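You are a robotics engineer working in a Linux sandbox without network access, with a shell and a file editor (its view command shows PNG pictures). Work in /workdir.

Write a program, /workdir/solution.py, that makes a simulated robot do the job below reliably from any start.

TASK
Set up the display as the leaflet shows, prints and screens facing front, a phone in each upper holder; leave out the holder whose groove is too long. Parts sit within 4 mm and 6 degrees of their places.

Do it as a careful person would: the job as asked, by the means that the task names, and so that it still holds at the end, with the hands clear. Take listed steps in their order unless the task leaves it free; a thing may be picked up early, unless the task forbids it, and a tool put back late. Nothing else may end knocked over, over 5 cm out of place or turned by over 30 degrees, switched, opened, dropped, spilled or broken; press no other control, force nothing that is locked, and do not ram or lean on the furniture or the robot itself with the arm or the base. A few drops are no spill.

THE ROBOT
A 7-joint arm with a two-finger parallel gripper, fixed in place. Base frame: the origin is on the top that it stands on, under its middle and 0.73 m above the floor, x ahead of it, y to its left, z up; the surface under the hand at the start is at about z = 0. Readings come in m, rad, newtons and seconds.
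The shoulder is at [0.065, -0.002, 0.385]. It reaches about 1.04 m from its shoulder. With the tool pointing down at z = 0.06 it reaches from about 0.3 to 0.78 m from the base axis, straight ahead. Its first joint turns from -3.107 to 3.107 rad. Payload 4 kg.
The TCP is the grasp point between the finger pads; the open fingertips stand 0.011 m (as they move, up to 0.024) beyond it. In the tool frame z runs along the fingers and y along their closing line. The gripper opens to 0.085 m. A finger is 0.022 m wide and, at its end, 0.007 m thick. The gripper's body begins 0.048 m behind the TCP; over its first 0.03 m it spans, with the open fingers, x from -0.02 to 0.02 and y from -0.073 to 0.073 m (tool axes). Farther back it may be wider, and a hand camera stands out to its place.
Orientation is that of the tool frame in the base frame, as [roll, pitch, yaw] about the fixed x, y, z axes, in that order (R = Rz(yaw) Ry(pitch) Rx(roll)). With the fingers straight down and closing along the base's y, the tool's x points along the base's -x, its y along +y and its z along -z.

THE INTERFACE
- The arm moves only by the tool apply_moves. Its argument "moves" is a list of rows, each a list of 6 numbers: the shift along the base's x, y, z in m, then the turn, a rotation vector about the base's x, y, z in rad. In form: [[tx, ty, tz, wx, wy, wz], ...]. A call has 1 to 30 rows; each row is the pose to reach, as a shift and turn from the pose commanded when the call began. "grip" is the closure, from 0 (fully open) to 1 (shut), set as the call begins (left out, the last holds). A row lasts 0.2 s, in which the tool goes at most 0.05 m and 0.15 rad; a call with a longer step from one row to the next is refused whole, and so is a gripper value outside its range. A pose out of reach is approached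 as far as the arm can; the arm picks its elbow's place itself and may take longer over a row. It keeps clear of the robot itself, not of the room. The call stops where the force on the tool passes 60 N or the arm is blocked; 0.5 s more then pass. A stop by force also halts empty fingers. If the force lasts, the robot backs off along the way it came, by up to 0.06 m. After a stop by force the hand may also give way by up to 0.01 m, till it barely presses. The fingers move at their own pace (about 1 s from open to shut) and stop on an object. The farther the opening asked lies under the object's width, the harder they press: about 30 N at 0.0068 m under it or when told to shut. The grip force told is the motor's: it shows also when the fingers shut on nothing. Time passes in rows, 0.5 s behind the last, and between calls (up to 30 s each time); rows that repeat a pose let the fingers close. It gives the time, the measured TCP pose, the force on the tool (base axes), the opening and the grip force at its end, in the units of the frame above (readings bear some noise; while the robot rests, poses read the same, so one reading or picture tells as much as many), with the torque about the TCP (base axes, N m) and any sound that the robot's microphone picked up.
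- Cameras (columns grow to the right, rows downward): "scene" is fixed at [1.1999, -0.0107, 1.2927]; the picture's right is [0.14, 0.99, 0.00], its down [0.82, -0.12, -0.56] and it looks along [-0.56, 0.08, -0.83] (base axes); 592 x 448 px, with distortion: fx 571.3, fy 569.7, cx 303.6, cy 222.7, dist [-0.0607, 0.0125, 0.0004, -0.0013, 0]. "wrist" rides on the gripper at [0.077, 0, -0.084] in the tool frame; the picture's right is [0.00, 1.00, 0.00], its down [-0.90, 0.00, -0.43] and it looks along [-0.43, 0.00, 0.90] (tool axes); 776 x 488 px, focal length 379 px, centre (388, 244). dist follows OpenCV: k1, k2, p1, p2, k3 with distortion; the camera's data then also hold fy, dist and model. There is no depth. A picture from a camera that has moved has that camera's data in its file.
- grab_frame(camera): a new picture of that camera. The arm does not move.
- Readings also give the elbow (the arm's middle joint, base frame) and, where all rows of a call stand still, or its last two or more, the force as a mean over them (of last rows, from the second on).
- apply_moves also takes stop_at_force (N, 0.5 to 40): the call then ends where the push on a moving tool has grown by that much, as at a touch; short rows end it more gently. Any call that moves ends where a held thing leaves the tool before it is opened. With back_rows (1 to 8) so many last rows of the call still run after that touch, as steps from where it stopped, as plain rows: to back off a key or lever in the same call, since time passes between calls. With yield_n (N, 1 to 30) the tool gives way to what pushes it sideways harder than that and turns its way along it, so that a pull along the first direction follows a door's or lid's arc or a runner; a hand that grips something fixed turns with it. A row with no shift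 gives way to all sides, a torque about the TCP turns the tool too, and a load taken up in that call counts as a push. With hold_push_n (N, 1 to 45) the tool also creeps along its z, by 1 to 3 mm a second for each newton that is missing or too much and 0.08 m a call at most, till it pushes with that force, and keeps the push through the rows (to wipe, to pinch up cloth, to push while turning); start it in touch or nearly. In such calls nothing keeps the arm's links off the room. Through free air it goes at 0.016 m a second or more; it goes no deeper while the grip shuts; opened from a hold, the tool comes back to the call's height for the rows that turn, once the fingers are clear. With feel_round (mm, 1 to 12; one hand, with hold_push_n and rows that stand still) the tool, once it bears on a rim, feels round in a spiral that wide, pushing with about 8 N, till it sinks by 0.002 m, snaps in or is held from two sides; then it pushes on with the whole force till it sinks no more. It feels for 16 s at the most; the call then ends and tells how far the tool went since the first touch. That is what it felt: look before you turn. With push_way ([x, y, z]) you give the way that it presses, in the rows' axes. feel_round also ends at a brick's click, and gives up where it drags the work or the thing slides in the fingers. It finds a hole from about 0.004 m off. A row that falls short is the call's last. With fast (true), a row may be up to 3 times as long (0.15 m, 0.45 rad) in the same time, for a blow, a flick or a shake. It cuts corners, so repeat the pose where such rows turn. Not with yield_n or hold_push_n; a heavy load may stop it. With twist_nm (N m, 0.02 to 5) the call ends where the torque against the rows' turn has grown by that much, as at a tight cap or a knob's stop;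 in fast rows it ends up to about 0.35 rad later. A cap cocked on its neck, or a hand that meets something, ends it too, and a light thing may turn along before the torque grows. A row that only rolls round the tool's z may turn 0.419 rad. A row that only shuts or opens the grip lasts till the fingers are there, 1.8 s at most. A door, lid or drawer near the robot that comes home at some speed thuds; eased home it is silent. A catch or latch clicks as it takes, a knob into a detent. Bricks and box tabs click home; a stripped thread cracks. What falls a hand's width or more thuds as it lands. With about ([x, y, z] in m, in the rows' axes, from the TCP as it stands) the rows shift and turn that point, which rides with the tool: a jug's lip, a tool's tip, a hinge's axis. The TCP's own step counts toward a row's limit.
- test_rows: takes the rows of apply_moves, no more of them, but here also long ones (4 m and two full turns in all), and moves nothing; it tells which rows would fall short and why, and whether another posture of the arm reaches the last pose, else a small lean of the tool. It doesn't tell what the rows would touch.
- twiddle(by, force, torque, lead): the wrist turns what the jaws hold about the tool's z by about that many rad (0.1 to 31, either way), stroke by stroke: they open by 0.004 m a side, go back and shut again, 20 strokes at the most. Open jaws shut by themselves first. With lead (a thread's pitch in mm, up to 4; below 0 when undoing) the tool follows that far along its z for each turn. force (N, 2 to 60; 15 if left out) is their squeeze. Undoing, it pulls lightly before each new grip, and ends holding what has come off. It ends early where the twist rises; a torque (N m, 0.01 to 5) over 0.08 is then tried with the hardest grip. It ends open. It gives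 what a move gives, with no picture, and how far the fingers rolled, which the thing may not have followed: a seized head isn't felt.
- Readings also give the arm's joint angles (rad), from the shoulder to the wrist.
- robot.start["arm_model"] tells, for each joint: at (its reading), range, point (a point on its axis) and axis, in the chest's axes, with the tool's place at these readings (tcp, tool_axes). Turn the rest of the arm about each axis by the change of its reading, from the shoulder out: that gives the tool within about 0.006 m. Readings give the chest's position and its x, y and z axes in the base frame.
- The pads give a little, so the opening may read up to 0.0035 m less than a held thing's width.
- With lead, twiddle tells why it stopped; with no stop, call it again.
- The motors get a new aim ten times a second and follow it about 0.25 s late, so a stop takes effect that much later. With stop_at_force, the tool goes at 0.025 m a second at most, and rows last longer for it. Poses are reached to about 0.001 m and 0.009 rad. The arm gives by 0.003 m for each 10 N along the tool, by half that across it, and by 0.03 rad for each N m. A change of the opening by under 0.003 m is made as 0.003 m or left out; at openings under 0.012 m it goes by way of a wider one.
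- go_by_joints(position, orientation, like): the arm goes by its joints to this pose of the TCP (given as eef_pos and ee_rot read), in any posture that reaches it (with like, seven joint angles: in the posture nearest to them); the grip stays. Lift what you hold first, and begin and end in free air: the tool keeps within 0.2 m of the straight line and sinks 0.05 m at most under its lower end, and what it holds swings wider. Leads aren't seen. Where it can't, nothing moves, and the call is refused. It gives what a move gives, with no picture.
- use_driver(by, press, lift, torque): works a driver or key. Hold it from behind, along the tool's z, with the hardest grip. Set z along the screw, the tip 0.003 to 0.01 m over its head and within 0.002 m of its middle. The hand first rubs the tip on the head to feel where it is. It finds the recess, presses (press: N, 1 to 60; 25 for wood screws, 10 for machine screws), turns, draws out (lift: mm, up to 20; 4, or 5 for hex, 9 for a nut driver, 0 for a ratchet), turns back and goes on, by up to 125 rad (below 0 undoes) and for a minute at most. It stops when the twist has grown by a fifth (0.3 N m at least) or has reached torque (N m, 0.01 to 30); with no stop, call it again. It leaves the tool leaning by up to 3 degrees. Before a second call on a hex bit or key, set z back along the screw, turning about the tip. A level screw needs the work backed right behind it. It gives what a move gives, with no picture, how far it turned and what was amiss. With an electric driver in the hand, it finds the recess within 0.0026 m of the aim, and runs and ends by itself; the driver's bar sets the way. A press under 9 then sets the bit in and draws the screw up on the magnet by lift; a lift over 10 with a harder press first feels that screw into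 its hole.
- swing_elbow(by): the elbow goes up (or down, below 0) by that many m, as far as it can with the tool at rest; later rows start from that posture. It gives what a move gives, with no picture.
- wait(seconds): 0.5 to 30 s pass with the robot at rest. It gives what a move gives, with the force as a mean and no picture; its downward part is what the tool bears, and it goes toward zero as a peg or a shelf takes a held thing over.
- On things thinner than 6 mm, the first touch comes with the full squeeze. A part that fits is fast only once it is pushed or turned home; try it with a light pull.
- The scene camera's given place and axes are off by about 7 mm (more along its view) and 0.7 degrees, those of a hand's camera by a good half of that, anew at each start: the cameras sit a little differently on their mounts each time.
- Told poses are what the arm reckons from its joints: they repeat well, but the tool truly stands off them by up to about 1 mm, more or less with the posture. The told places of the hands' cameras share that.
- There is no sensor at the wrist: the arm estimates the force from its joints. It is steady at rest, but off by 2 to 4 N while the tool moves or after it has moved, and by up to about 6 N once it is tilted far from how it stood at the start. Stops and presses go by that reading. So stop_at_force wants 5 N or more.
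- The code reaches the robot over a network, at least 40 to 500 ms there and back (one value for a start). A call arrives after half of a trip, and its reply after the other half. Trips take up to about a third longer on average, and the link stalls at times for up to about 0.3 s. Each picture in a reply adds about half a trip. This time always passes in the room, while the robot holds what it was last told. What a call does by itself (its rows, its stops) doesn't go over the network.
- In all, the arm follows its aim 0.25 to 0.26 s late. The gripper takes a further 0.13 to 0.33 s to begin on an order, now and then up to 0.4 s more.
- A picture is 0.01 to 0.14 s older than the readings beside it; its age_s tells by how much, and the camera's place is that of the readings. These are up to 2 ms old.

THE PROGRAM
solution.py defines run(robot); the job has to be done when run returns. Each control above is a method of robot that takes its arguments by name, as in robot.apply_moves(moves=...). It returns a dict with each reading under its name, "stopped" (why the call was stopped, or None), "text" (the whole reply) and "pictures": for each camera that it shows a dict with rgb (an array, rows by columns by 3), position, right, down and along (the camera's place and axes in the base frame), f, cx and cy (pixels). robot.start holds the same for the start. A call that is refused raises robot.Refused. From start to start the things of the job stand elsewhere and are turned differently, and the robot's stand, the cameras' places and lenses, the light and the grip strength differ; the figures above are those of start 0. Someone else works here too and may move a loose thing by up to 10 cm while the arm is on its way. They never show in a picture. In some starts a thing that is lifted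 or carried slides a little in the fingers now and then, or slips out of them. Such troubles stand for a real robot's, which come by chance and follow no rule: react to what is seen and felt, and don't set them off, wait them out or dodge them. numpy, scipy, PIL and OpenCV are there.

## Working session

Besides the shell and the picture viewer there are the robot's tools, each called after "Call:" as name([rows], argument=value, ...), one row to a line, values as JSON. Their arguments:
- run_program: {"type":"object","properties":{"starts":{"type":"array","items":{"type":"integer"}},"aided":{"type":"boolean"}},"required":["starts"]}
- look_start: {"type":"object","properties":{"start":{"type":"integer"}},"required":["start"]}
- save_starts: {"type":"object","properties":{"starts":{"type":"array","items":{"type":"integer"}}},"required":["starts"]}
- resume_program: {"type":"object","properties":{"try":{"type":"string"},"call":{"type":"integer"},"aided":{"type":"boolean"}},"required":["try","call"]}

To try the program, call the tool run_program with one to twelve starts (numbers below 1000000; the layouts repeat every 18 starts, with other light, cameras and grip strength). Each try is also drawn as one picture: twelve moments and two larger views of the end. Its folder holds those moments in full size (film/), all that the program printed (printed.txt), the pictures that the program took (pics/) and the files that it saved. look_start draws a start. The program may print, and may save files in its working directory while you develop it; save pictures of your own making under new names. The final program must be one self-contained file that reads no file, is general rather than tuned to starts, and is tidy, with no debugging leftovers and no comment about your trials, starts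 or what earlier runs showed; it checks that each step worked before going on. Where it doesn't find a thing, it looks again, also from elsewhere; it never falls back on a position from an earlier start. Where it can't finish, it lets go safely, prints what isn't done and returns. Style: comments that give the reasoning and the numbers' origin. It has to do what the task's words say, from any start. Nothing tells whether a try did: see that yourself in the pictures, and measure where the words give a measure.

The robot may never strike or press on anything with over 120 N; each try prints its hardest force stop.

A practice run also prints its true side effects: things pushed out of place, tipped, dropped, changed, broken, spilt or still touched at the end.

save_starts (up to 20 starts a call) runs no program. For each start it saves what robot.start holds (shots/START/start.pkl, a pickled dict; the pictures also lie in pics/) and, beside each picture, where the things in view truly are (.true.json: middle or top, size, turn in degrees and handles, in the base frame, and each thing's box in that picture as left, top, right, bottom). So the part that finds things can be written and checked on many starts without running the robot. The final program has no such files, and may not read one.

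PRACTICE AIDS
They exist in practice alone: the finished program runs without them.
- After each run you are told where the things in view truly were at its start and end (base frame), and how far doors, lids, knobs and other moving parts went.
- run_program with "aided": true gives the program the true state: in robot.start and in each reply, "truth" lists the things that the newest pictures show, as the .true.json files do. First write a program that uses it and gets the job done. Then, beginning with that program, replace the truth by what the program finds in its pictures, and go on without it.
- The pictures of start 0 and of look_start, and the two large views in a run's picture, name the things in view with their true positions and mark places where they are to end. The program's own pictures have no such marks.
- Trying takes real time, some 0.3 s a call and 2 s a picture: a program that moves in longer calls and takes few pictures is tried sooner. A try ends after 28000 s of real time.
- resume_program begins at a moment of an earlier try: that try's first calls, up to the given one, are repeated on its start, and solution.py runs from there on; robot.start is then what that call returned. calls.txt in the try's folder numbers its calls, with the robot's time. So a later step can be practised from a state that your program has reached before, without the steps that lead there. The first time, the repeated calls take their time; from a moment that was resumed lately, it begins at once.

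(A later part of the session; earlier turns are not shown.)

```bash
cd /workdir/dev; sed -n 1,340p src/60_job.py
```

```text
# -------------------------------------------------------------------------------- the job

APPROACH = 50           # the open hand's straight way to and from a part, along the fingers
SQUEEZE = 8             # an opening this far under a part's width gives the full 30 N
TOUCH = 8               # N; the force reading alone wanders by 4 N in a move
HOVER = 10              # a part is measured this far above its slot
SLIDE = 40              # no part can slide farther down in the fingers and still be held
CLEAR = 50              # a part this far up is out of any rack, and higher than a holder
ALLOWED = (4, 6)        # mm and degrees: the task's limits
SAFE = (3.2, 4.5)       # those, less what the pictures may err by
GOOD = (2, 3.5)         # what is aimed at, to leave room for later nudges
COLOURS = ("yellow", "purple", "white", "red")

# At rest a phone leans on the back roll and has its foot against the front one, with no play.
# So it goes in more upright, with 2 mm to spare on each side. It is let go only when it is
# nearly at rest, for a longer fall rocks the holder.
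PHONE_ENTRY = pose((0, -6.8, 5.6), (-11, 0, 0))
PHONE_RELEASE = pose((0, -8, 6.2), (-17, 0, 0))
PHONE_REST = pose((0, -9.6, 6.1), (-20.7, 0, 0))


class Job:
    def __init__(self, robot):
        self.arm = Arm(robot)
        self.parts = [Part("robot", ROBOT, np.eye(4))]
        self.plinth = self.board = None
        self.steps = []
        self.load = self.held = self.grasp = None       # the part in the fingers, its pose in the tool

    def add(self, *arguments, **options):
        self.parts.append(Part(*arguments, **options))
        return self.parts[-1]

    def around(self, *parts):
        return Obstacles([other for other in self.parts if other not in (*parts, self.load)])

    # ---- moving

    def route(self, end, opening):
        """Poses up, round and down to `end`, as low as leaves room to everything."""
        arm, room, start = self.arm, self.around(), self.arm.aim
        bodies = [(hand_shape(opening), np.eye(4), 15)]
        if self.load:
            bodies.append((self.load.shape, self.held, 25))

        def free(poses):
            return all(room.gap(shape, arm.in_reach(tool) @ at, margin + 1) > margin
                       for tool in poses for shape, at, margin in bodies)

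        direct = arm.arc(start, end)
        if free([start] + direct):
            return direct
        for height, bulge in product(np.arange(max(start[2, 3], end[2, 3]), 560, 25), (0, 80)):
            up, over = (raised(tool, height - tool[2, 3]) for tool in (start, end))
            across = [up] + arm.arc(up, over, bulge)
            if free(across):
                return arm.straight(start, up) + across + [over] + arm.straight(over, end)
        raise GiveUp("there is no free way for the hand")

    def follow(self, poses, **options):
        """Moves, and makes sure that the load is still in the fingers. Tells if it got there."""
        arrived = self.arm.follow(poses, **options)
        if self.load and not arrived:
            self.arm.follow([self.arm.aim] * 3, touching=True)      # empty fingers close further
        if self.load and self.arm.opening < self.grasp.width - 5:
            self.load.base, self.load.place = None, self.arm.at @ self.held
            self.load.lost, self.load = True, None
            raise Trouble("it slipped out of the fingers")
        return arrived

    def go(self, end, step=25, **options):
        return self.follow(self.arm.straight(self.arm.aim, end, step), **options)

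    def travel(self, end, opening=None):
        poses = [self.arm.in_reach(tool) for tool in self.route(end, max(opening or 0, self.arm.opening))]
        if not self.follow(poses + [end], opening=opening):
            raise Trouble("the hand was held up on its way")

    def look(self):
        view = self.arm.look()
        if self.board:
            view.wood = solids_of(BOARD, self.board.where)[:1]
        if self.load:
            view.load = solids_of(self.load.shape, view.tool @ self.held)
        return view

    def look_at(self, target, distance, spin, pitch=10):
        """A picture of the target; at spin 0 the camera is on the side away from the robot."""
        arm, room = self.arm, self.around()
        outward = np.degrees(np.arctan2(*(target - arm.shoulder)[1::-1]))
        for more in range(12):
            tool = arm.viewpoint(target, distance + 10 * more, outward + spin, max(pitch - 5 * more, -30))
            if arm.ease(tool) > 15 and room.gap(hand_shape(FULL_OPENING), tool, 25) > 20:
                break
        self.travel(tool, FULL_OPENING)
        return self.look()

    def look_round(self, target, distance, turn=0, spread=80, pitch=10):
        return [self.look_at(target, distance, spin + turn, pitch) for spin in (spread, 0, -spread)]

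    # ---- finding

    def locate(self, part, views, guess, near, far=None, span=(6, 6, 0, 0, 0, 3)):
        """The standing part's pose near the guess, and the share of its edges that bear it out."""
        twists = lattice(span, (1.5, 1.5, 1.5, 1, 1, 1.5))
        offset, share, count = fit(views, [guess] * len(views), part, np.eye(4), self.around(part).solids,
                                   near, far or near, twists, 0.1 if far else 0.03)
        note('fit', part.name, offset, share, count, items=[(part, guess @ untwist(offset))], views=views) #DBG
        return guess @ untwist(offset), share if count > 15 else 0

    def refresh(self, deck, views):
        """Measures the plinth or the shelf in the views that measure a part on it, so that the
        arm's and the camera's errors cancel. Tells whether it is still there."""
        where, share = self.locate(deck, views, deck.where, (2, 2, 0.5, 0.1, 0.1, 0.5), span=(3, 3, 0, 0, 0, 0))
        if share > 0.5:
            deck.where = where
        return share > 0.5 or share == 0

    def spot_plinth(self, view):
        """The plinth's pose as this view shows it, or None."""
        part, twists = Part("plinth", PLINTH, np.eye(4)), lattice((12, 12, 12, 0, 0, 4), (3, 3, 4, 1, 1, 1))
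        for guess in spot_deck(view, PLINTH_SIZE, LOWER_X, LOWER_PAD_Y):
            for start in search(view, guess, part, np.eye(4), [], twists, 3, 1):
                offset, share, count = refine([view], [guess], part, np.eye(4), [], (10, 10, 10, 1, 1, 3), start,
                                              (7, 4, 2.5, 1.5))
                note('plinth', offset, share, count) #DBG
                # Turned by half a circle the pads still fit, but only two thirds of all edges.
                if share > 0.8 and count > 200:
                    return guess @ untwist(offset)
        return None

    def find_plinth(self):
        """Sweeps the table from above everything, then calibrates the camera on the plinth."""
        arm = self.arm
        arm.go(raised(arm.aim, max(350 - arm.aim[2, 3], 0)))
        for radius, azimuth in product((380, 560), (25, -15, 60, -55, 100)):
            where = self.spot_plinth(self.look_at(put(pose(turn=(0, 0, azimuth)), (radius, 0, 30)), 480, 0, 15))
            if where is not None:
                break
        else:
            raise Trouble("the plinth is not to be seen")
        self.plinth = self.add("plinth", PLINTH, pose((*where[:2, 3], BOARD_TOP), (0, 0, heading_of(where))))
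        self.board = self.add("ware board", BOARD, self.plinth.where @ pose((0, -PLINTH_Y, 0)))
        self.add("table and leaflet", ROOM, pose((0, PLINTH_Y, 0)), self.board)
        views, poses = [], []
        for x, spin in ((0, -110), (-150, 0), (150, 0), (0, 110), (60, 55), (-60, -55), (0, 0)):
            view = self.look_at(put(self.plinth.where, (x, -25, PLINTH_SIZE[2])), 300, spin)
            if (where := self.spot_plinth(view)) is not None:
                views.append(view), poses.append(where)
            if len(views) == 4:
                break
        else:
            raise Trouble("the camera can't be calibrated on the plinth")
        arm.mount, self.plinth.where = calibrate(views, self.plinth, poses)
        self.board.where = self.plinth.where @ pose((0, -PLINTH_Y, 0))
        # The bare ware board before the plinth is the colour chart: against grey it has
        # 12 % more red than green and 17 % less blue.
        strip = solids_of(Shape().block((0, -160, -1), (280, 50, 1), 100), self.plinth.where)
        wood = np.median(np.concatenate([view.rgb[view.cover(strip) & ~view.cover(view.fingers, 5)]
                                         for view in views]), axis=0)
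        arm.balance = wood[1] / wood * (1.12, 1, 0.83)
        note('mount', twist(inv(TOLD_MOUNT) @ arm.mount), twist(self.plinth.where), arm.balance) #DBG

    def fit_holder(self, colour, views, guess, others):
        """The holder, short or long and any way round, that covers the colour best near the guess."""
        results = []
        for shape in (HOLDER, LONG_HOLDER):
            part = Part(f"{colour} holder", shape, guess, colour=colour)
            turned = [guess @ pose(turn=(0, 0, angle)) for angle in range(0, 360, 15)]
            best, second = search_outline(views, colour, shape, turned, others)[:2]
            for where in (best, second, best @ pose(turn=(0, 0, 180))):
                offset, share, _ = refine(views, [where] * len(views), part, np.eye(4), others, (10, 10, 0.3, 0.1, 0.1, 10))
                total, pixels = covered(views, colour, shape, where @ untwist(offset), others)
                results.append((total, total / max(pixels, 1), share, shape, where @ untwist(offset)))
        total, fill, share, shape, where = max(results, key=lambda result: result[0])
        note('holder', colour, shape is HOLDER, fill, share, twist(inv(self.plinth.where) @ where), [int(r[0]) for r in results]) #DBG
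        return (total, shape, where) if fill > 0.4 and share > 0.6 else None

    def find_holders(self, middle, turn=0):
        """Looks round the point from three sides, and notes each holder that lies loose there."""
        views = self.look_round(middle, 360, turn)
        loose = [part for part in self.parts if part.glaze and (part.base is None or part.lost)]
        others = self.around(*loose).solids
        for colour in COLOURS:
            known = {part.shape: part for part in self.parts if part.glaze == colour}
            if known and not any(part in loose for part in known.values()):
                continue
            found = [self.fit_holder(colour, views, guess, others) for guess in spot_colour(views, colour, middle, 3)]
            taken = []
            for _, shape, where in sorted(filter(None, found), key=lambda entry: -entry[0]):
                if any(shape is other or apart(where, place)[0] < 45 for other, place in taken):
                    continue
                taken.append((shape, where))
                if shape not in known:
                    self.add(f"{colour} holder", shape, where, colour=colour)
                elif known[shape] in loose:
                    known[shape].stands_at(where)

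    def find_shelf(self, shelf, middle, spin=0):
        view = self.look_at(middle, 400, spin)
        fits = [self.locate(shelf, [view], guess, (10, 10, 10, 10, 10, 5), span=(9, 9, 0, 0, 0, 4.5))
                for guess in spot_deck(view, SHELF_SIZE, UPPER_X, UPPER_PAD_Y)]
        where, share = max(fits, key=lambda entry: entry[1])
        if share > 0.7:                 # wrong poses get less than 0.5
            shelf.stands_at(where)
        return view

    def find_plate(self, part, middle, turn):
        """Looks round the point from three sides for a plate that stands upright, any way round."""
        views, others = self.look_round(middle, 330, turn), self.around(part)
        twists, found = lattice((90, 90, 0, 0, 0, 0), (3,) * 6), []
        for height, heading in product((BOARD_TOP, BOARD_TOP + PLINTH_SIZE[2]), range(0, 360, 10)):
            guess = pose((*middle[:2], height), (0, 0, heading))
            for start in search(views[1], guess, part, np.eye(4), [], twists):
                where = guess @ untwist(start)
                if not any(other is not part and apart(other.where, where)[0] < 20 for other in self.parts):
                    offset, share, count = refine(views, [where] * 3, part, np.eye(4), others.solids, (4, 4, 0.2, 0.5, 0.3, 5))
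                    found.append((share * (count > 100), where @ untwist(offset)))
        share, where = max(found, key=lambda entry: entry[0], default=(0, None))
        note('plate', part.name, share, where is not None and twist(inv(self.board.where) @ where), np.sort([f[0] for f in found])[-6:]) #DBG
        if share > 0.7:
            part.stands_at(where)

    def refind(self, part):
        """Looks for a part that isn't where it was, first there and then farther around."""
        middle = put(part.where, part.shape.skin.mean(0))
        if part.shape not in (PLINTH, SHELF):
            views, lean = self.look_round(middle, 330), 0 if part.glaze or part.shape is RISER else 10
            for guess in (part.where, part.home):
                where, share = self.locate(part, views, guess, (3, 3, 0.2, 0.3, 0.3, 2), (8, 8, 2, 1 + lean, 1, 5),
                                           (9, 9, 0, lean, 0, 6))
                if share > 0.6:
                    part.where, part.lost = where, False
                    return
        for shift, turn in (((0, 0), 0), ((0, 0), 40), ((120, 0), 0), ((-120, 0), 0), ((0, -120), 0), ((0, 120), 0)):
            point = np.r_[middle[:2], BOARD_TOP + 20] + self.board.where[:3, :2] @ shift
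            if part.glaze:
                self.find_holders(point, turn)
            elif part.shape is SHELF:
                self.find_shelf(part, point, turn)
            elif part.shape is not PLINTH:
                self.find_plate(part, point, turn)
            elif (where := self.spot_plinth(self.look_at(point, 400, turn))) is not None:
                part.stands_at(pose((*where[:2, 3], BOARD_TOP), (0, 0, heading_of(where))))
            if not part.lost:
                return
        raise GiveUp(f"the {part.name} is not to be found")

    def survey(self):
        """Finds all the parts, and lists the leaflet's steps."""
        plinth, board = self.plinth, self.board
        risers = [self.add("riser", RISER, pose((x, y, 0)), board) for x, y in RISER_RACKS]
        sign = self.add("sign", SIGN, pose((*SIGN_RACK, 0)), board)
        tiles = [self.add("name tile", TILE, pose((x, y, 0)), board) for x, y in TILE_RACKS]
        phones = [self.add("phone", PHONE, pose((x, y, 0)), board) for x, y in PHONE_RACKS]

        for x, y in ((300, -50), (300, -110), (380, 20), (-330, -50), (0, -100)):
            self.find_holders(put(board.where, (x, y, 20)))
            holders = {part.colour: part for part in self.parts if part.shape is HOLDER}
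            if len(holders) == len(COLOURS):
                break
        else:
            raise Trouble("not all the holders are to be found")

        shelf = Part("shelf", SHELF, board.where @ pose((-330, -20, 0)))
        shelf.lost = True
        view = self.find_shelf(shelf, put(shelf.where, (0, 0, 20)))
        if shelf.lost:
            self.refind(shelf)
        self.parts.append(shelf)

        covers = [view.cover(solids_of(TILE, tile.where)) for tile in tiles]
        colours = max(permutations(COLOURS), key=lambda order: sum(view.glaze(colour)[cover].mean()
                                                                   for colour, cover in zip(order, covers)))
        for tile, colour in zip(tiles, colours):
            tile.name, tile.colour = f"{colour} name tile", colour
        tiles = dict(zip(colours, tiles))
        note('tiles', colours) #DBG

        low, high = PLINTH_SIZE[2], SHELF_SIZE[2]
        foot = low - RISER_DEPTH
        steps = [Step(riser, plinth, pose((side * RISER_X, RISER_Y, foot)), RISER_DEPTH)
                 for riser, side in zip(risers[::-1], (1, -1))]
        steps += [Step(shelf, plinth, pose((0, RISER_Y, foot + RISER_SIZE[2])), PEG[1]),
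                  Step(sign, shelf, pose((0, 0, high + SIGN_BLOCK[2] - SIGN_DEPTH)), SIGN_DEPTH)]
        places = [("yellow", shelf, -UPPER_X, UPPER_PAD_Y, UPPER_TILE_Y, high),
                  ("purple", shelf, UPPER_X, UPPER_PAD_Y, UPPER_TILE_Y, high),
                  ("white", plinth, -LOWER_X, LOWER_PAD_Y, LOWER_TILE_Y, low),
                  ("red", plinth, LOWER_X, LOWER_PAD_Y, LOWER_TILE_Y, low)]
        steps += [Step(holders[colour], base, pose((x, y, top - PAD_DEPTH)), PAD_DEPTH)
                  for colour, base, x, y, _, top in places]
        steps += [Step(tiles[colour], base, pose((x, y, top - TILE_DEPTH)), TILE_DEPTH)
                  for colour, base, x, _, y, top in places]
        steps += [Step(phone, holders[colour], PHONE_REST, 24, PHONE_ENTRY, shelf)
                  for phone, colour in zip(phones, ("yellow", "purple"))]
        self.steps = steps

    # ---- planning

    def strain(self, tool):
        """The cost of working at this pose, from the arm's reach and the wrist's twist."""
        ease = min(self.arm.ease(each) for each in (tool, raised(tool, 40), raised(tool, 80), backed_off(tool, APPROACH)))
        spin = abs(self.arm.polar(tool)[5])
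        return max(25 - ease, 0) / 8 + max(spin - 110, 0) / 20 if ease > 3 and spin < 172 else np.inf

    @staticmethod
    def tightness(room, tool, opening):
        """The cost of the hand's straight way to this pose and up from it, from the gaps left."""
        gap = 8
        for each in (tool, backed_off(tool, 20), backed_off(tool, APPROACH), raised(tool, 20), raised(tool, 50)):
            if (gap := room.gap(hand_shape(opening), each, gap)) < 1.5:
                return np.inf
        return (8 - gap) / 2

    def choose_grasp(self, part, start, end, limit=np.inf):
        """The cheapest grasp that takes the part from start to end, and its cost."""
        room, best = self.around(part), (None, limit)
        rough = [(grasp.cost + self.strain(start @ grasp.tool) + self.strain(end @ grasp.tool), grasp)
                 for grasp in GRASPS[part.shape]]
        for cost, grasp in sorted(rough, key=lambda entry: entry[0]):
            for where, spare in ((end, 5), (start, 9)):
                if cost < best[1]:
                    cost += self.tightness(room, where @ grasp.tool, min(grasp.width + spare, FULL_OPENING))
            if cost < best[1]:
                best = grasp, cost
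        return best

    def free_spots(self, part, turns):
        """Poses on the ware board with the most room round them, for a part that stands by itself."""
        room, spots = self.around(part, self.board), []
        racks = Obstacles([self.board]).solids[1:]
        inner = 175 - np.abs(part.shape.skin[:, :2]).max()
        for x, y, turn in product(range(-390, 391, 30), np.arange(-inner, inner + 1, 27), turns):
            where = self.board.where @ pose((x, y, 0), (0, 0, turn))
            above = raised(where, 30)   # off the table, which is among the obstacles
            gap = min(room.gap(part.shape, above, 35), clearance(put(where, part.shape.skin), racks + room.solids[1:], 35))
            if gap > 8:
                spots.append((gap - norm(where[:2, 3] - part.where[:2, 3]) / 50, where))
        return [where for _, where in sorted(spots, key=lambda spot: -spot[0])]
```

```bash
cd /workdir/dev; sed -n 340,670p src/60_job.py
```

```text
    # ---- handling

    def make_room(self, step):
        """Slides the plinth forward if the shelf would come to lie on the robot's mounting plate.

        The open fingertips stand in the two pads and draw it by their front rims.
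        """
        robot, plinth = Obstacles(self.parts[:1]), self.plinth
        for _ in range(3):
            way = next((way for way in range(45) if robot.gap(SHELF, plinth.where @ pose((0, -way, 0)) @ step.place) > 4), None)
            if way is None:
                raise GiveUp("the plinth stands too near the robot")
            if way == 0:
                return
            rim = LOWER_PAD_Y - PAD[1] / 2 + 11         # a finger is 22 wide
            tips = pose((0, rim + 8, PLINTH_SIZE[2] - PAD_DEPTH)) @ pointing_down(-90)
            tool = backed_off(plinth.where @ tips, fingertip(FULL_OPENING))
            self.travel(raised(tool, APPROACH), FULL_OPENING)
            self.go(raised(tool, 10))
            self.go(raised(tool, -5), 1.5, touching=True, stop_at_force=TOUCH)
            forward = -plinth.where[:3, 1]
            self.go(pose(forward * (8 + way + 3)) @ raised(self.arm.aim, -0.5), 2, touching=True, stop_at_force=25)
            self.go(pose(-forward * 3) @ raised(self.arm.aim, 4), 4)
            self.withdraw()
            self.refind(plinth.mark_lost())
            note('slid', way, twist(inv(self.board.where) @ plinth.where)) #DBG
        raise GiveUp("the plinth would not slide")

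    def take(self, part, goal):
        """Grips the part in a way that also suits the goal."""
        arm = self.arm
        for _ in range(4):
            grasp, cost = self.choose_grasp(part, part.where, goal)
            if grasp is None:
                raise GiveUp(f"no grasp takes the {part.name} to its place")
            note('grasp', part.name, cost, twist(grasp.tool)[:3], heading_of(grasp.tool), 180 - tilt_of(grasp.tool)) #DBG
            self.travel(backed_off(part.where @ grasp.tool, APPROACH), min(grasp.width + 9, FULL_OPENING))
            # In its rack or slot, a plate may lean by its play.
            lean = 5 if part.shape in (SIGN, PHONE) else 0
            view = self.look()
            where, share = self.locate(part, [view], part.where, (3, 3, 0.2, 0.3, 0.3, 2),
                                       (4, 4, 0.2, 0.3 + lean, 0.3, 3), (6, 6, 0, lean, 0, 3))
            if share < 0.55:
                part.lost = True
                raise Trouble("it is not where it was")
            distance, angle = apart(part.where, where)
            part.where = where
            if distance < 4 and angle < 4:
                break
        tool = part.where @ grasp.tool
        arm.go(backed_off(tool, APPROACH - 10))
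        if not arm.go(tool, 4, stop_at_force=TOUCH):
            self.withdraw()
            part.lost = True
            raise Trouble("the fingers met something on their way down")
        arm.grip(grasp.width - SQUEEZE)
        note('gripped', arm.opening, arm.force, twist(inv(tool) @ arm.at)) #DBG
        if not -4 < arm.opening - grasp.width < 2:
            arm.grip(min(grasp.width + 9, FULL_OPENING))
            self.withdraw()
            part.lost = True
            raise Trouble("the fingers did not close on it")
        self.load, self.held, self.grasp = part, inv(grasp.tool), grasp
        return view

    def lift(self):
        """Draws the load straight out of its rack or slot. One that slides far on the way is
        poorly held, so it is put back to be gripped anew."""
        part, start = self.load, self.arm.aim @ self.held
        out = pose(start[:3, 2] * CLEAR) @ start
        self.go(out @ inv(self.held), 8)
        seen = self.measure_load(self.look())
        if seen and apart(out, self.arm.at @ self.held)[0] < 12:
            return
        self.go(raised(start, -5) @ inv(self.held), 2, touching=True, stop_at_force=TOUCH)
        if seen and apart(start, self.arm.at @ self.held)[0] > 4:       # on the rack's rim it would topple
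            self.go(out @ inv(self.held), 8)
            return
        self.release(part.base)
        part.where = start
        raise Trouble("it slid in the fingers")

    def withdraw(self):
        self.arm.go(backed_off(self.arm.aim, APPROACH), 8)

    def release(self, base):
        part, self.load = self.load, None
        part.base = base
        part.where = self.arm.at @ self.held
        self.arm.grip(min(self.grasp.width + 5, FULL_OPENING))
        self.withdraw()

    def measure_load(self, view):
        """Fits the held part to the picture; if it has slid between the pads, then downward.
        Tells whether it was found."""
        part, view.load = self.load, []
        down = -view.tool[2, :3]
        upright = pose(turn=(0, np.degrees(np.arctan2(down[0], down[2])), 0))
        # Seen edge-on, a riser doesn't show a swing; gripped at its middle, it has none.
        swing = 0 if part.shape is RISER else 8
        twists = lattice((swing / 4, 0, SLIDE / 2, 0, swing, 0), (1,) * 6) + (0, 0, SLIDE / 2 - 1, 0, 0, 0)
        offset, share, count = fit([view], [view.tool @ upright], part, inv(upright) @ self.held, self.around().solids,
                                   (0.5, 0.5, 0.4, 0.25, 0.6 if part.shape is PHONE else 0.25, 0.3),
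                                   (0.5 + swing / 6, 0.5, 20, 0.25, 0.3 + swing / 4, 0.3), twists, 0.25 if part.glaze else 0.15)
        self.held = upright @ untwist(offset) @ inv(upright) @ self.held
        view.load = solids_of(part.shape, view.tool @ self.held)
        note('held', part.name, offset, share, count, items=[(part, view.tool @ self.held)], views=[view]) #DBG
        return share > 0.4

    def check_load(self, view):
        """Measures the load, and makes sure that it is still held by the same faces."""
        if not self.measure_load(view) or self.arm.opening < self.grasp.width - 3:
            raise Trouble("it has turned or slid too far in the fingers")

    def sight(self, step):
        """Measures the load and its slot in the same two pictures."""
        # A riser hides its own slot from the camera, so that is seen from beside it first.
        aside = -30 * np.sign(step.place[0, 3]) if step.part.shape is RISER else 0
        hover = raised(step.goal, step.depth + HOVER)
        beside = raised(step.goal @ pose((aside, 0, 0)), step.depth + SLIDE) @ inv(self.held)
        if apart(self.arm.aim, beside)[0] > 70:
            self.travel(beside)
        else:
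            self.go(raised(self.arm.aim, beside[2, 3] - self.arm.aim[2, 3]), 8)
            self.go(beside, 8)
        views = [self.look()]
        self.check_load(views[0])
        self.go(hover @ inv(self.held), 4, stop_at_force=2 * TOUCH)
        views.append(self.look())
        self.check_load(views[1])
        if not self.refresh(step.deck, views):
            step.deck.lost = True
            raise Trouble(f"the {step.deck.name} is not where it was")

    def peck(self, step):
        """Lowers the load where it is likeliest to go in, given the misses so far. Tells if it did.

        The camera looks along y, so that is the less sure direction.
        """
        arm, goal, axes = self.arm, step.goal, step.base.where[:3, :3]
        shifts = lattice((3, 3, 0), (0.2, 0.2, 1))
        side, square = int(np.sqrt(len(shifts))), ((shifts * (1.3, 0.8, 0)) ** 2).sum(1)
        chance = np.exp(-square / 0.6) + 0.1 * np.exp(-square / 3)
        for miss in step.misses:
            chance *= 1 - 0.9 * np.exp(-(((shifts - miss)[:, :2] / 0.6) ** 4).sum(1))
        shift = shifts[cv2.GaussianBlur(chance.reshape(side, side), (0, 0), 2.2).argmax()]
        aim = pose(axes @ shift) @ goal
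        if step.part.shape is RISER and step.base is self.plinth:
            self.hook_in(raised(aim, step.depth))
        else:
            self.follow([raised(aim, step.depth + 3) @ inv(self.held)] * 2, touching=True)
        for _ in range(2):              # the force reading may end a move with no touch
            self.go(raised(aim, -5) @ inv(self.held), 1.5, touching=True, stop_at_force=TOUCH)
            miss = axes.T @ ((arm.at @ self.held)[:3, 3] - goal[:3, 3])
            note('down', shift, miss, twist(inv(goal) @ arm.at @ self.held)[3:], arm.force) #DBG
            if miss[2] < 3:
                return True
        step.misses.append(miss)
        return False

    def hook_in(self, mouth):
        """Starts a riser into its slot by its front edge, which has room anywhere along it.

        The edge is rubbed from side to side till it drops in, and is drawn against the slot's
        front wall. When the riser is then set upright, its back edge clears the other wall.
        """
        edge = pose((0, -RISER_SIZE[1] / 2, 0))
        way = ((0, 2, 3, 3), (0, 2, -1.5, 3), (1.5, 2, -1.5, 3), (-1.5, 2, -1.5, 3), (0, 2, -3, 3),     # x, y, z, lean
               (0, -1.2, -3, 3), (0, -1.2, -3, 0), (0, 0, -5, 0))
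        poses = [mouth @ edge @ pose(place, (lean, 0, 0)) @ inv(self.held @ edge) for *place, lean in way]
        self.follow([tool for tool in poses for _ in range(3)], touching=True, stop_at_force=2 * TOUCH)

    def set_down(self, where):
        """Stands the load on something flat, or in its rack."""
        part, step = self.load, Step(self.load, self.board, inv(self.board.where) @ where, SLIDE)
        self.go(raised(self.arm.aim, 20), 8)
        self.travel(raised(where, CLEAR) @ inv(self.held))
        if self.measure_load(self.look()):
            any(self.peck(step) for _ in range(10))
        else:
            self.go(raised(where, -5) @ inv(self.held), 2, touching=True, stop_at_force=TOUCH)
        self.release(None)
        part.stands_at(where)

    def restage(self, part, goal, cost):
        """Moves the part to a spot from which a clearly better grasp takes it to the goal."""
        best = None, cost - 3
        for where in self.free_spots(part, range(0, 360, 90))[:40:3]:
            _, onward = self.choose_grasp(part, where, goal, best[1])
            grasp, there = self.choose_grasp(part, part.where, where, 20)
            if grasp and max(onward, there) < best[1]:
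                best = where, max(onward, there)
        note('restage', part.name, cost, best[1], None if best[0] is None else twist(inv(self.board.where) @ best[0])) #DBG
        if best[0] is not None:
            self.take(part, best[0])
            self.lift()
            self.set_down(best[0])

    def put_in(self, step):
        part = step.part
        if part.glaze and (cost := self.choose_grasp(part, part.where, step.goal)[1]) > 10:
            self.restage(part, step.goal, cost)
        self.take(part, step.base.where @ (PHONE_RELEASE if part.shape is PHONE else step.place))
        if part.shape is RISER:
            # A miss swings it in the fingers. Stood on the plinth, it is level again.
            part.home = self.plinth.where @ pose((step.place[0, 3] / 2, RISER_Y - 15, PLINTH_SIZE[2]))
        self.lift()
        for _ in range(1 if part.shape is RISER else 8):
            self.sight(step)
            if self.peck(step):
                if part.shape is PHONE:
                    standing = self.arm.at @ self.held
                    leaning = step.base.where @ PHONE_RELEASE
                    self.go(raised(leaning, standing[2, 3] - step.goal[2, 3]) @ inv(self.held), 2, touching=True)
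                return self.release(step.base)
        raise Trouble("it missed its place")

    def settle(self, step):
        """Sets a part right that is in its place but leans or has shifted, without taking it out.
        A holder with a phone in it is drawn along by the phone."""
        part = next((other for other in self.parts if other.shape is PHONE and other.base is step.part), step.part)
        self.refresh(step.deck, [self.take(part, part.where)])
        shift = step.goal @ inv(step.part.where)
        self.go(raised(shift @ part.where, 0.5) @ inv(self.held), 1.5, touching=True, stop_at_force=2 * TOUCH)
        step.part.base, step.part.place = step.base, step.place
        self.release(part.base)

    # ---- checking

    def measure(self, step, views):
        """Notes where a part that has been put in now is: flat in its place, unless it shows otherwise."""
        part = step.part
        lean = 0 if part.glaze or part.shape in (RISER, SHELF) else 6
        where, share = self.locate(part, views, step.base.where @ step.place, (1.5, 1.5, 0.1, 0.05 + lean / 6, 0.05, 1),
                                   (3, 3, 3, 1 + lean, 1, 2), (6, 6, 3, lean, 0, 3))
        part.lost = share < 0.5
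        if not part.lost:
            part.base = step.base
            part.where = where
        note('rests', part.name, twist(inv(step.place) @ part.place), np.array(step.error())) #DBG

    def attempt(self, step):
        """Puts the part in or sets it right, and looks at the outcome."""
        part = step.part
        if step.within(7, 8) and part.shape is not PHONE:
            self.settle(step)
        else:
            if part.shape in (RISER, SHELF):
                self.make_room(self.steps[2])
            self.put_in(step)
        views = [self.look()]
        self.refresh(step.deck, views)
        self.measure(step, views)

    def do(self, step):
        """Carries out a step until a picture shows that it has worked."""
        part, near_misses = step.part, 0
        for _ in range(12):
            try:
                for each in (step.deck, part):
                    if each.lost:
                        self.refind(each)
                # A phone finds its own rest, and other parts get two more tries for a good one.
                near_misses += step.within(*SAFE)
                if step.within(*GOOD) or near_misses > (0 if part.shape is PHONE else 2):
                    return
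                self.attempt(step)
            except Trouble as trouble:
                print(f"{part.name}: {trouble}")
                note('TROUBLE', part.name, trouble) #DBG
                self.put_back()
            except GiveUp:
                if not step.within(*ALLOWED):
                    raise
                return
        if not step.within(*ALLOWED):
            raise GiveUp(f"the {part.name} does not get to its place")

    def put_back(self):
        if self.load:
            self.set_down(self.load.home)

    def inspect(self, steps):
        """Looks at the display from three sides and sets right what has shifted, until all is well."""
        for _ in range(4):
            middle = put(self.plinth.where, (0, 0, 100))
            views = self.look_round(middle, 340, spread=60, pitch=-10)
            self.refresh(self.plinth, views)
            for step in steps:
                if step.part.shape is not RISER:        # the shelf hides them, and sits on their pegs
                    self.measure(step, views)
            wrong = [step for step in steps if not step.within(*SAFE)]
            if not wrong:
                return
            for step in wrong:
                self.do(step)

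    def finish(self):
        """Lets go of the load, if there is one, and takes the hand well above everything."""
        try:
            self.put_back()
        except Trouble:
            if self.load:
                self.go(raised(self.arm.aim, -300), 3, touching=True, stop_at_force=TOUCH)
                self.release(None)
        self.arm.go(raised(self.arm.aim, max(380 - self.arm.aim[2, 3], 0)))


def run(robot):
    job = Job(robot)
    try:
        job.find_plinth()
        job.survey()
        for number, step in enumerate(job.steps):
            if step is job.steps[-2]:       # a holder can't be set right so easily with a phone in it
                job.inspect(job.steps[:number])
            job.do(step)
        job.inspect(job.steps)
    except (Trouble, GiveUp, robot.Refused) as trouble:
        print(f"Stopped: {trouble}")
    job.finish()
    left = [step.part.name for step in job.steps if not step.within(*ALLOWED)]
    print("The display is set up." if job.steps and not left else f"Not in place: {', '.join(left) or 'all parts'}.")
```

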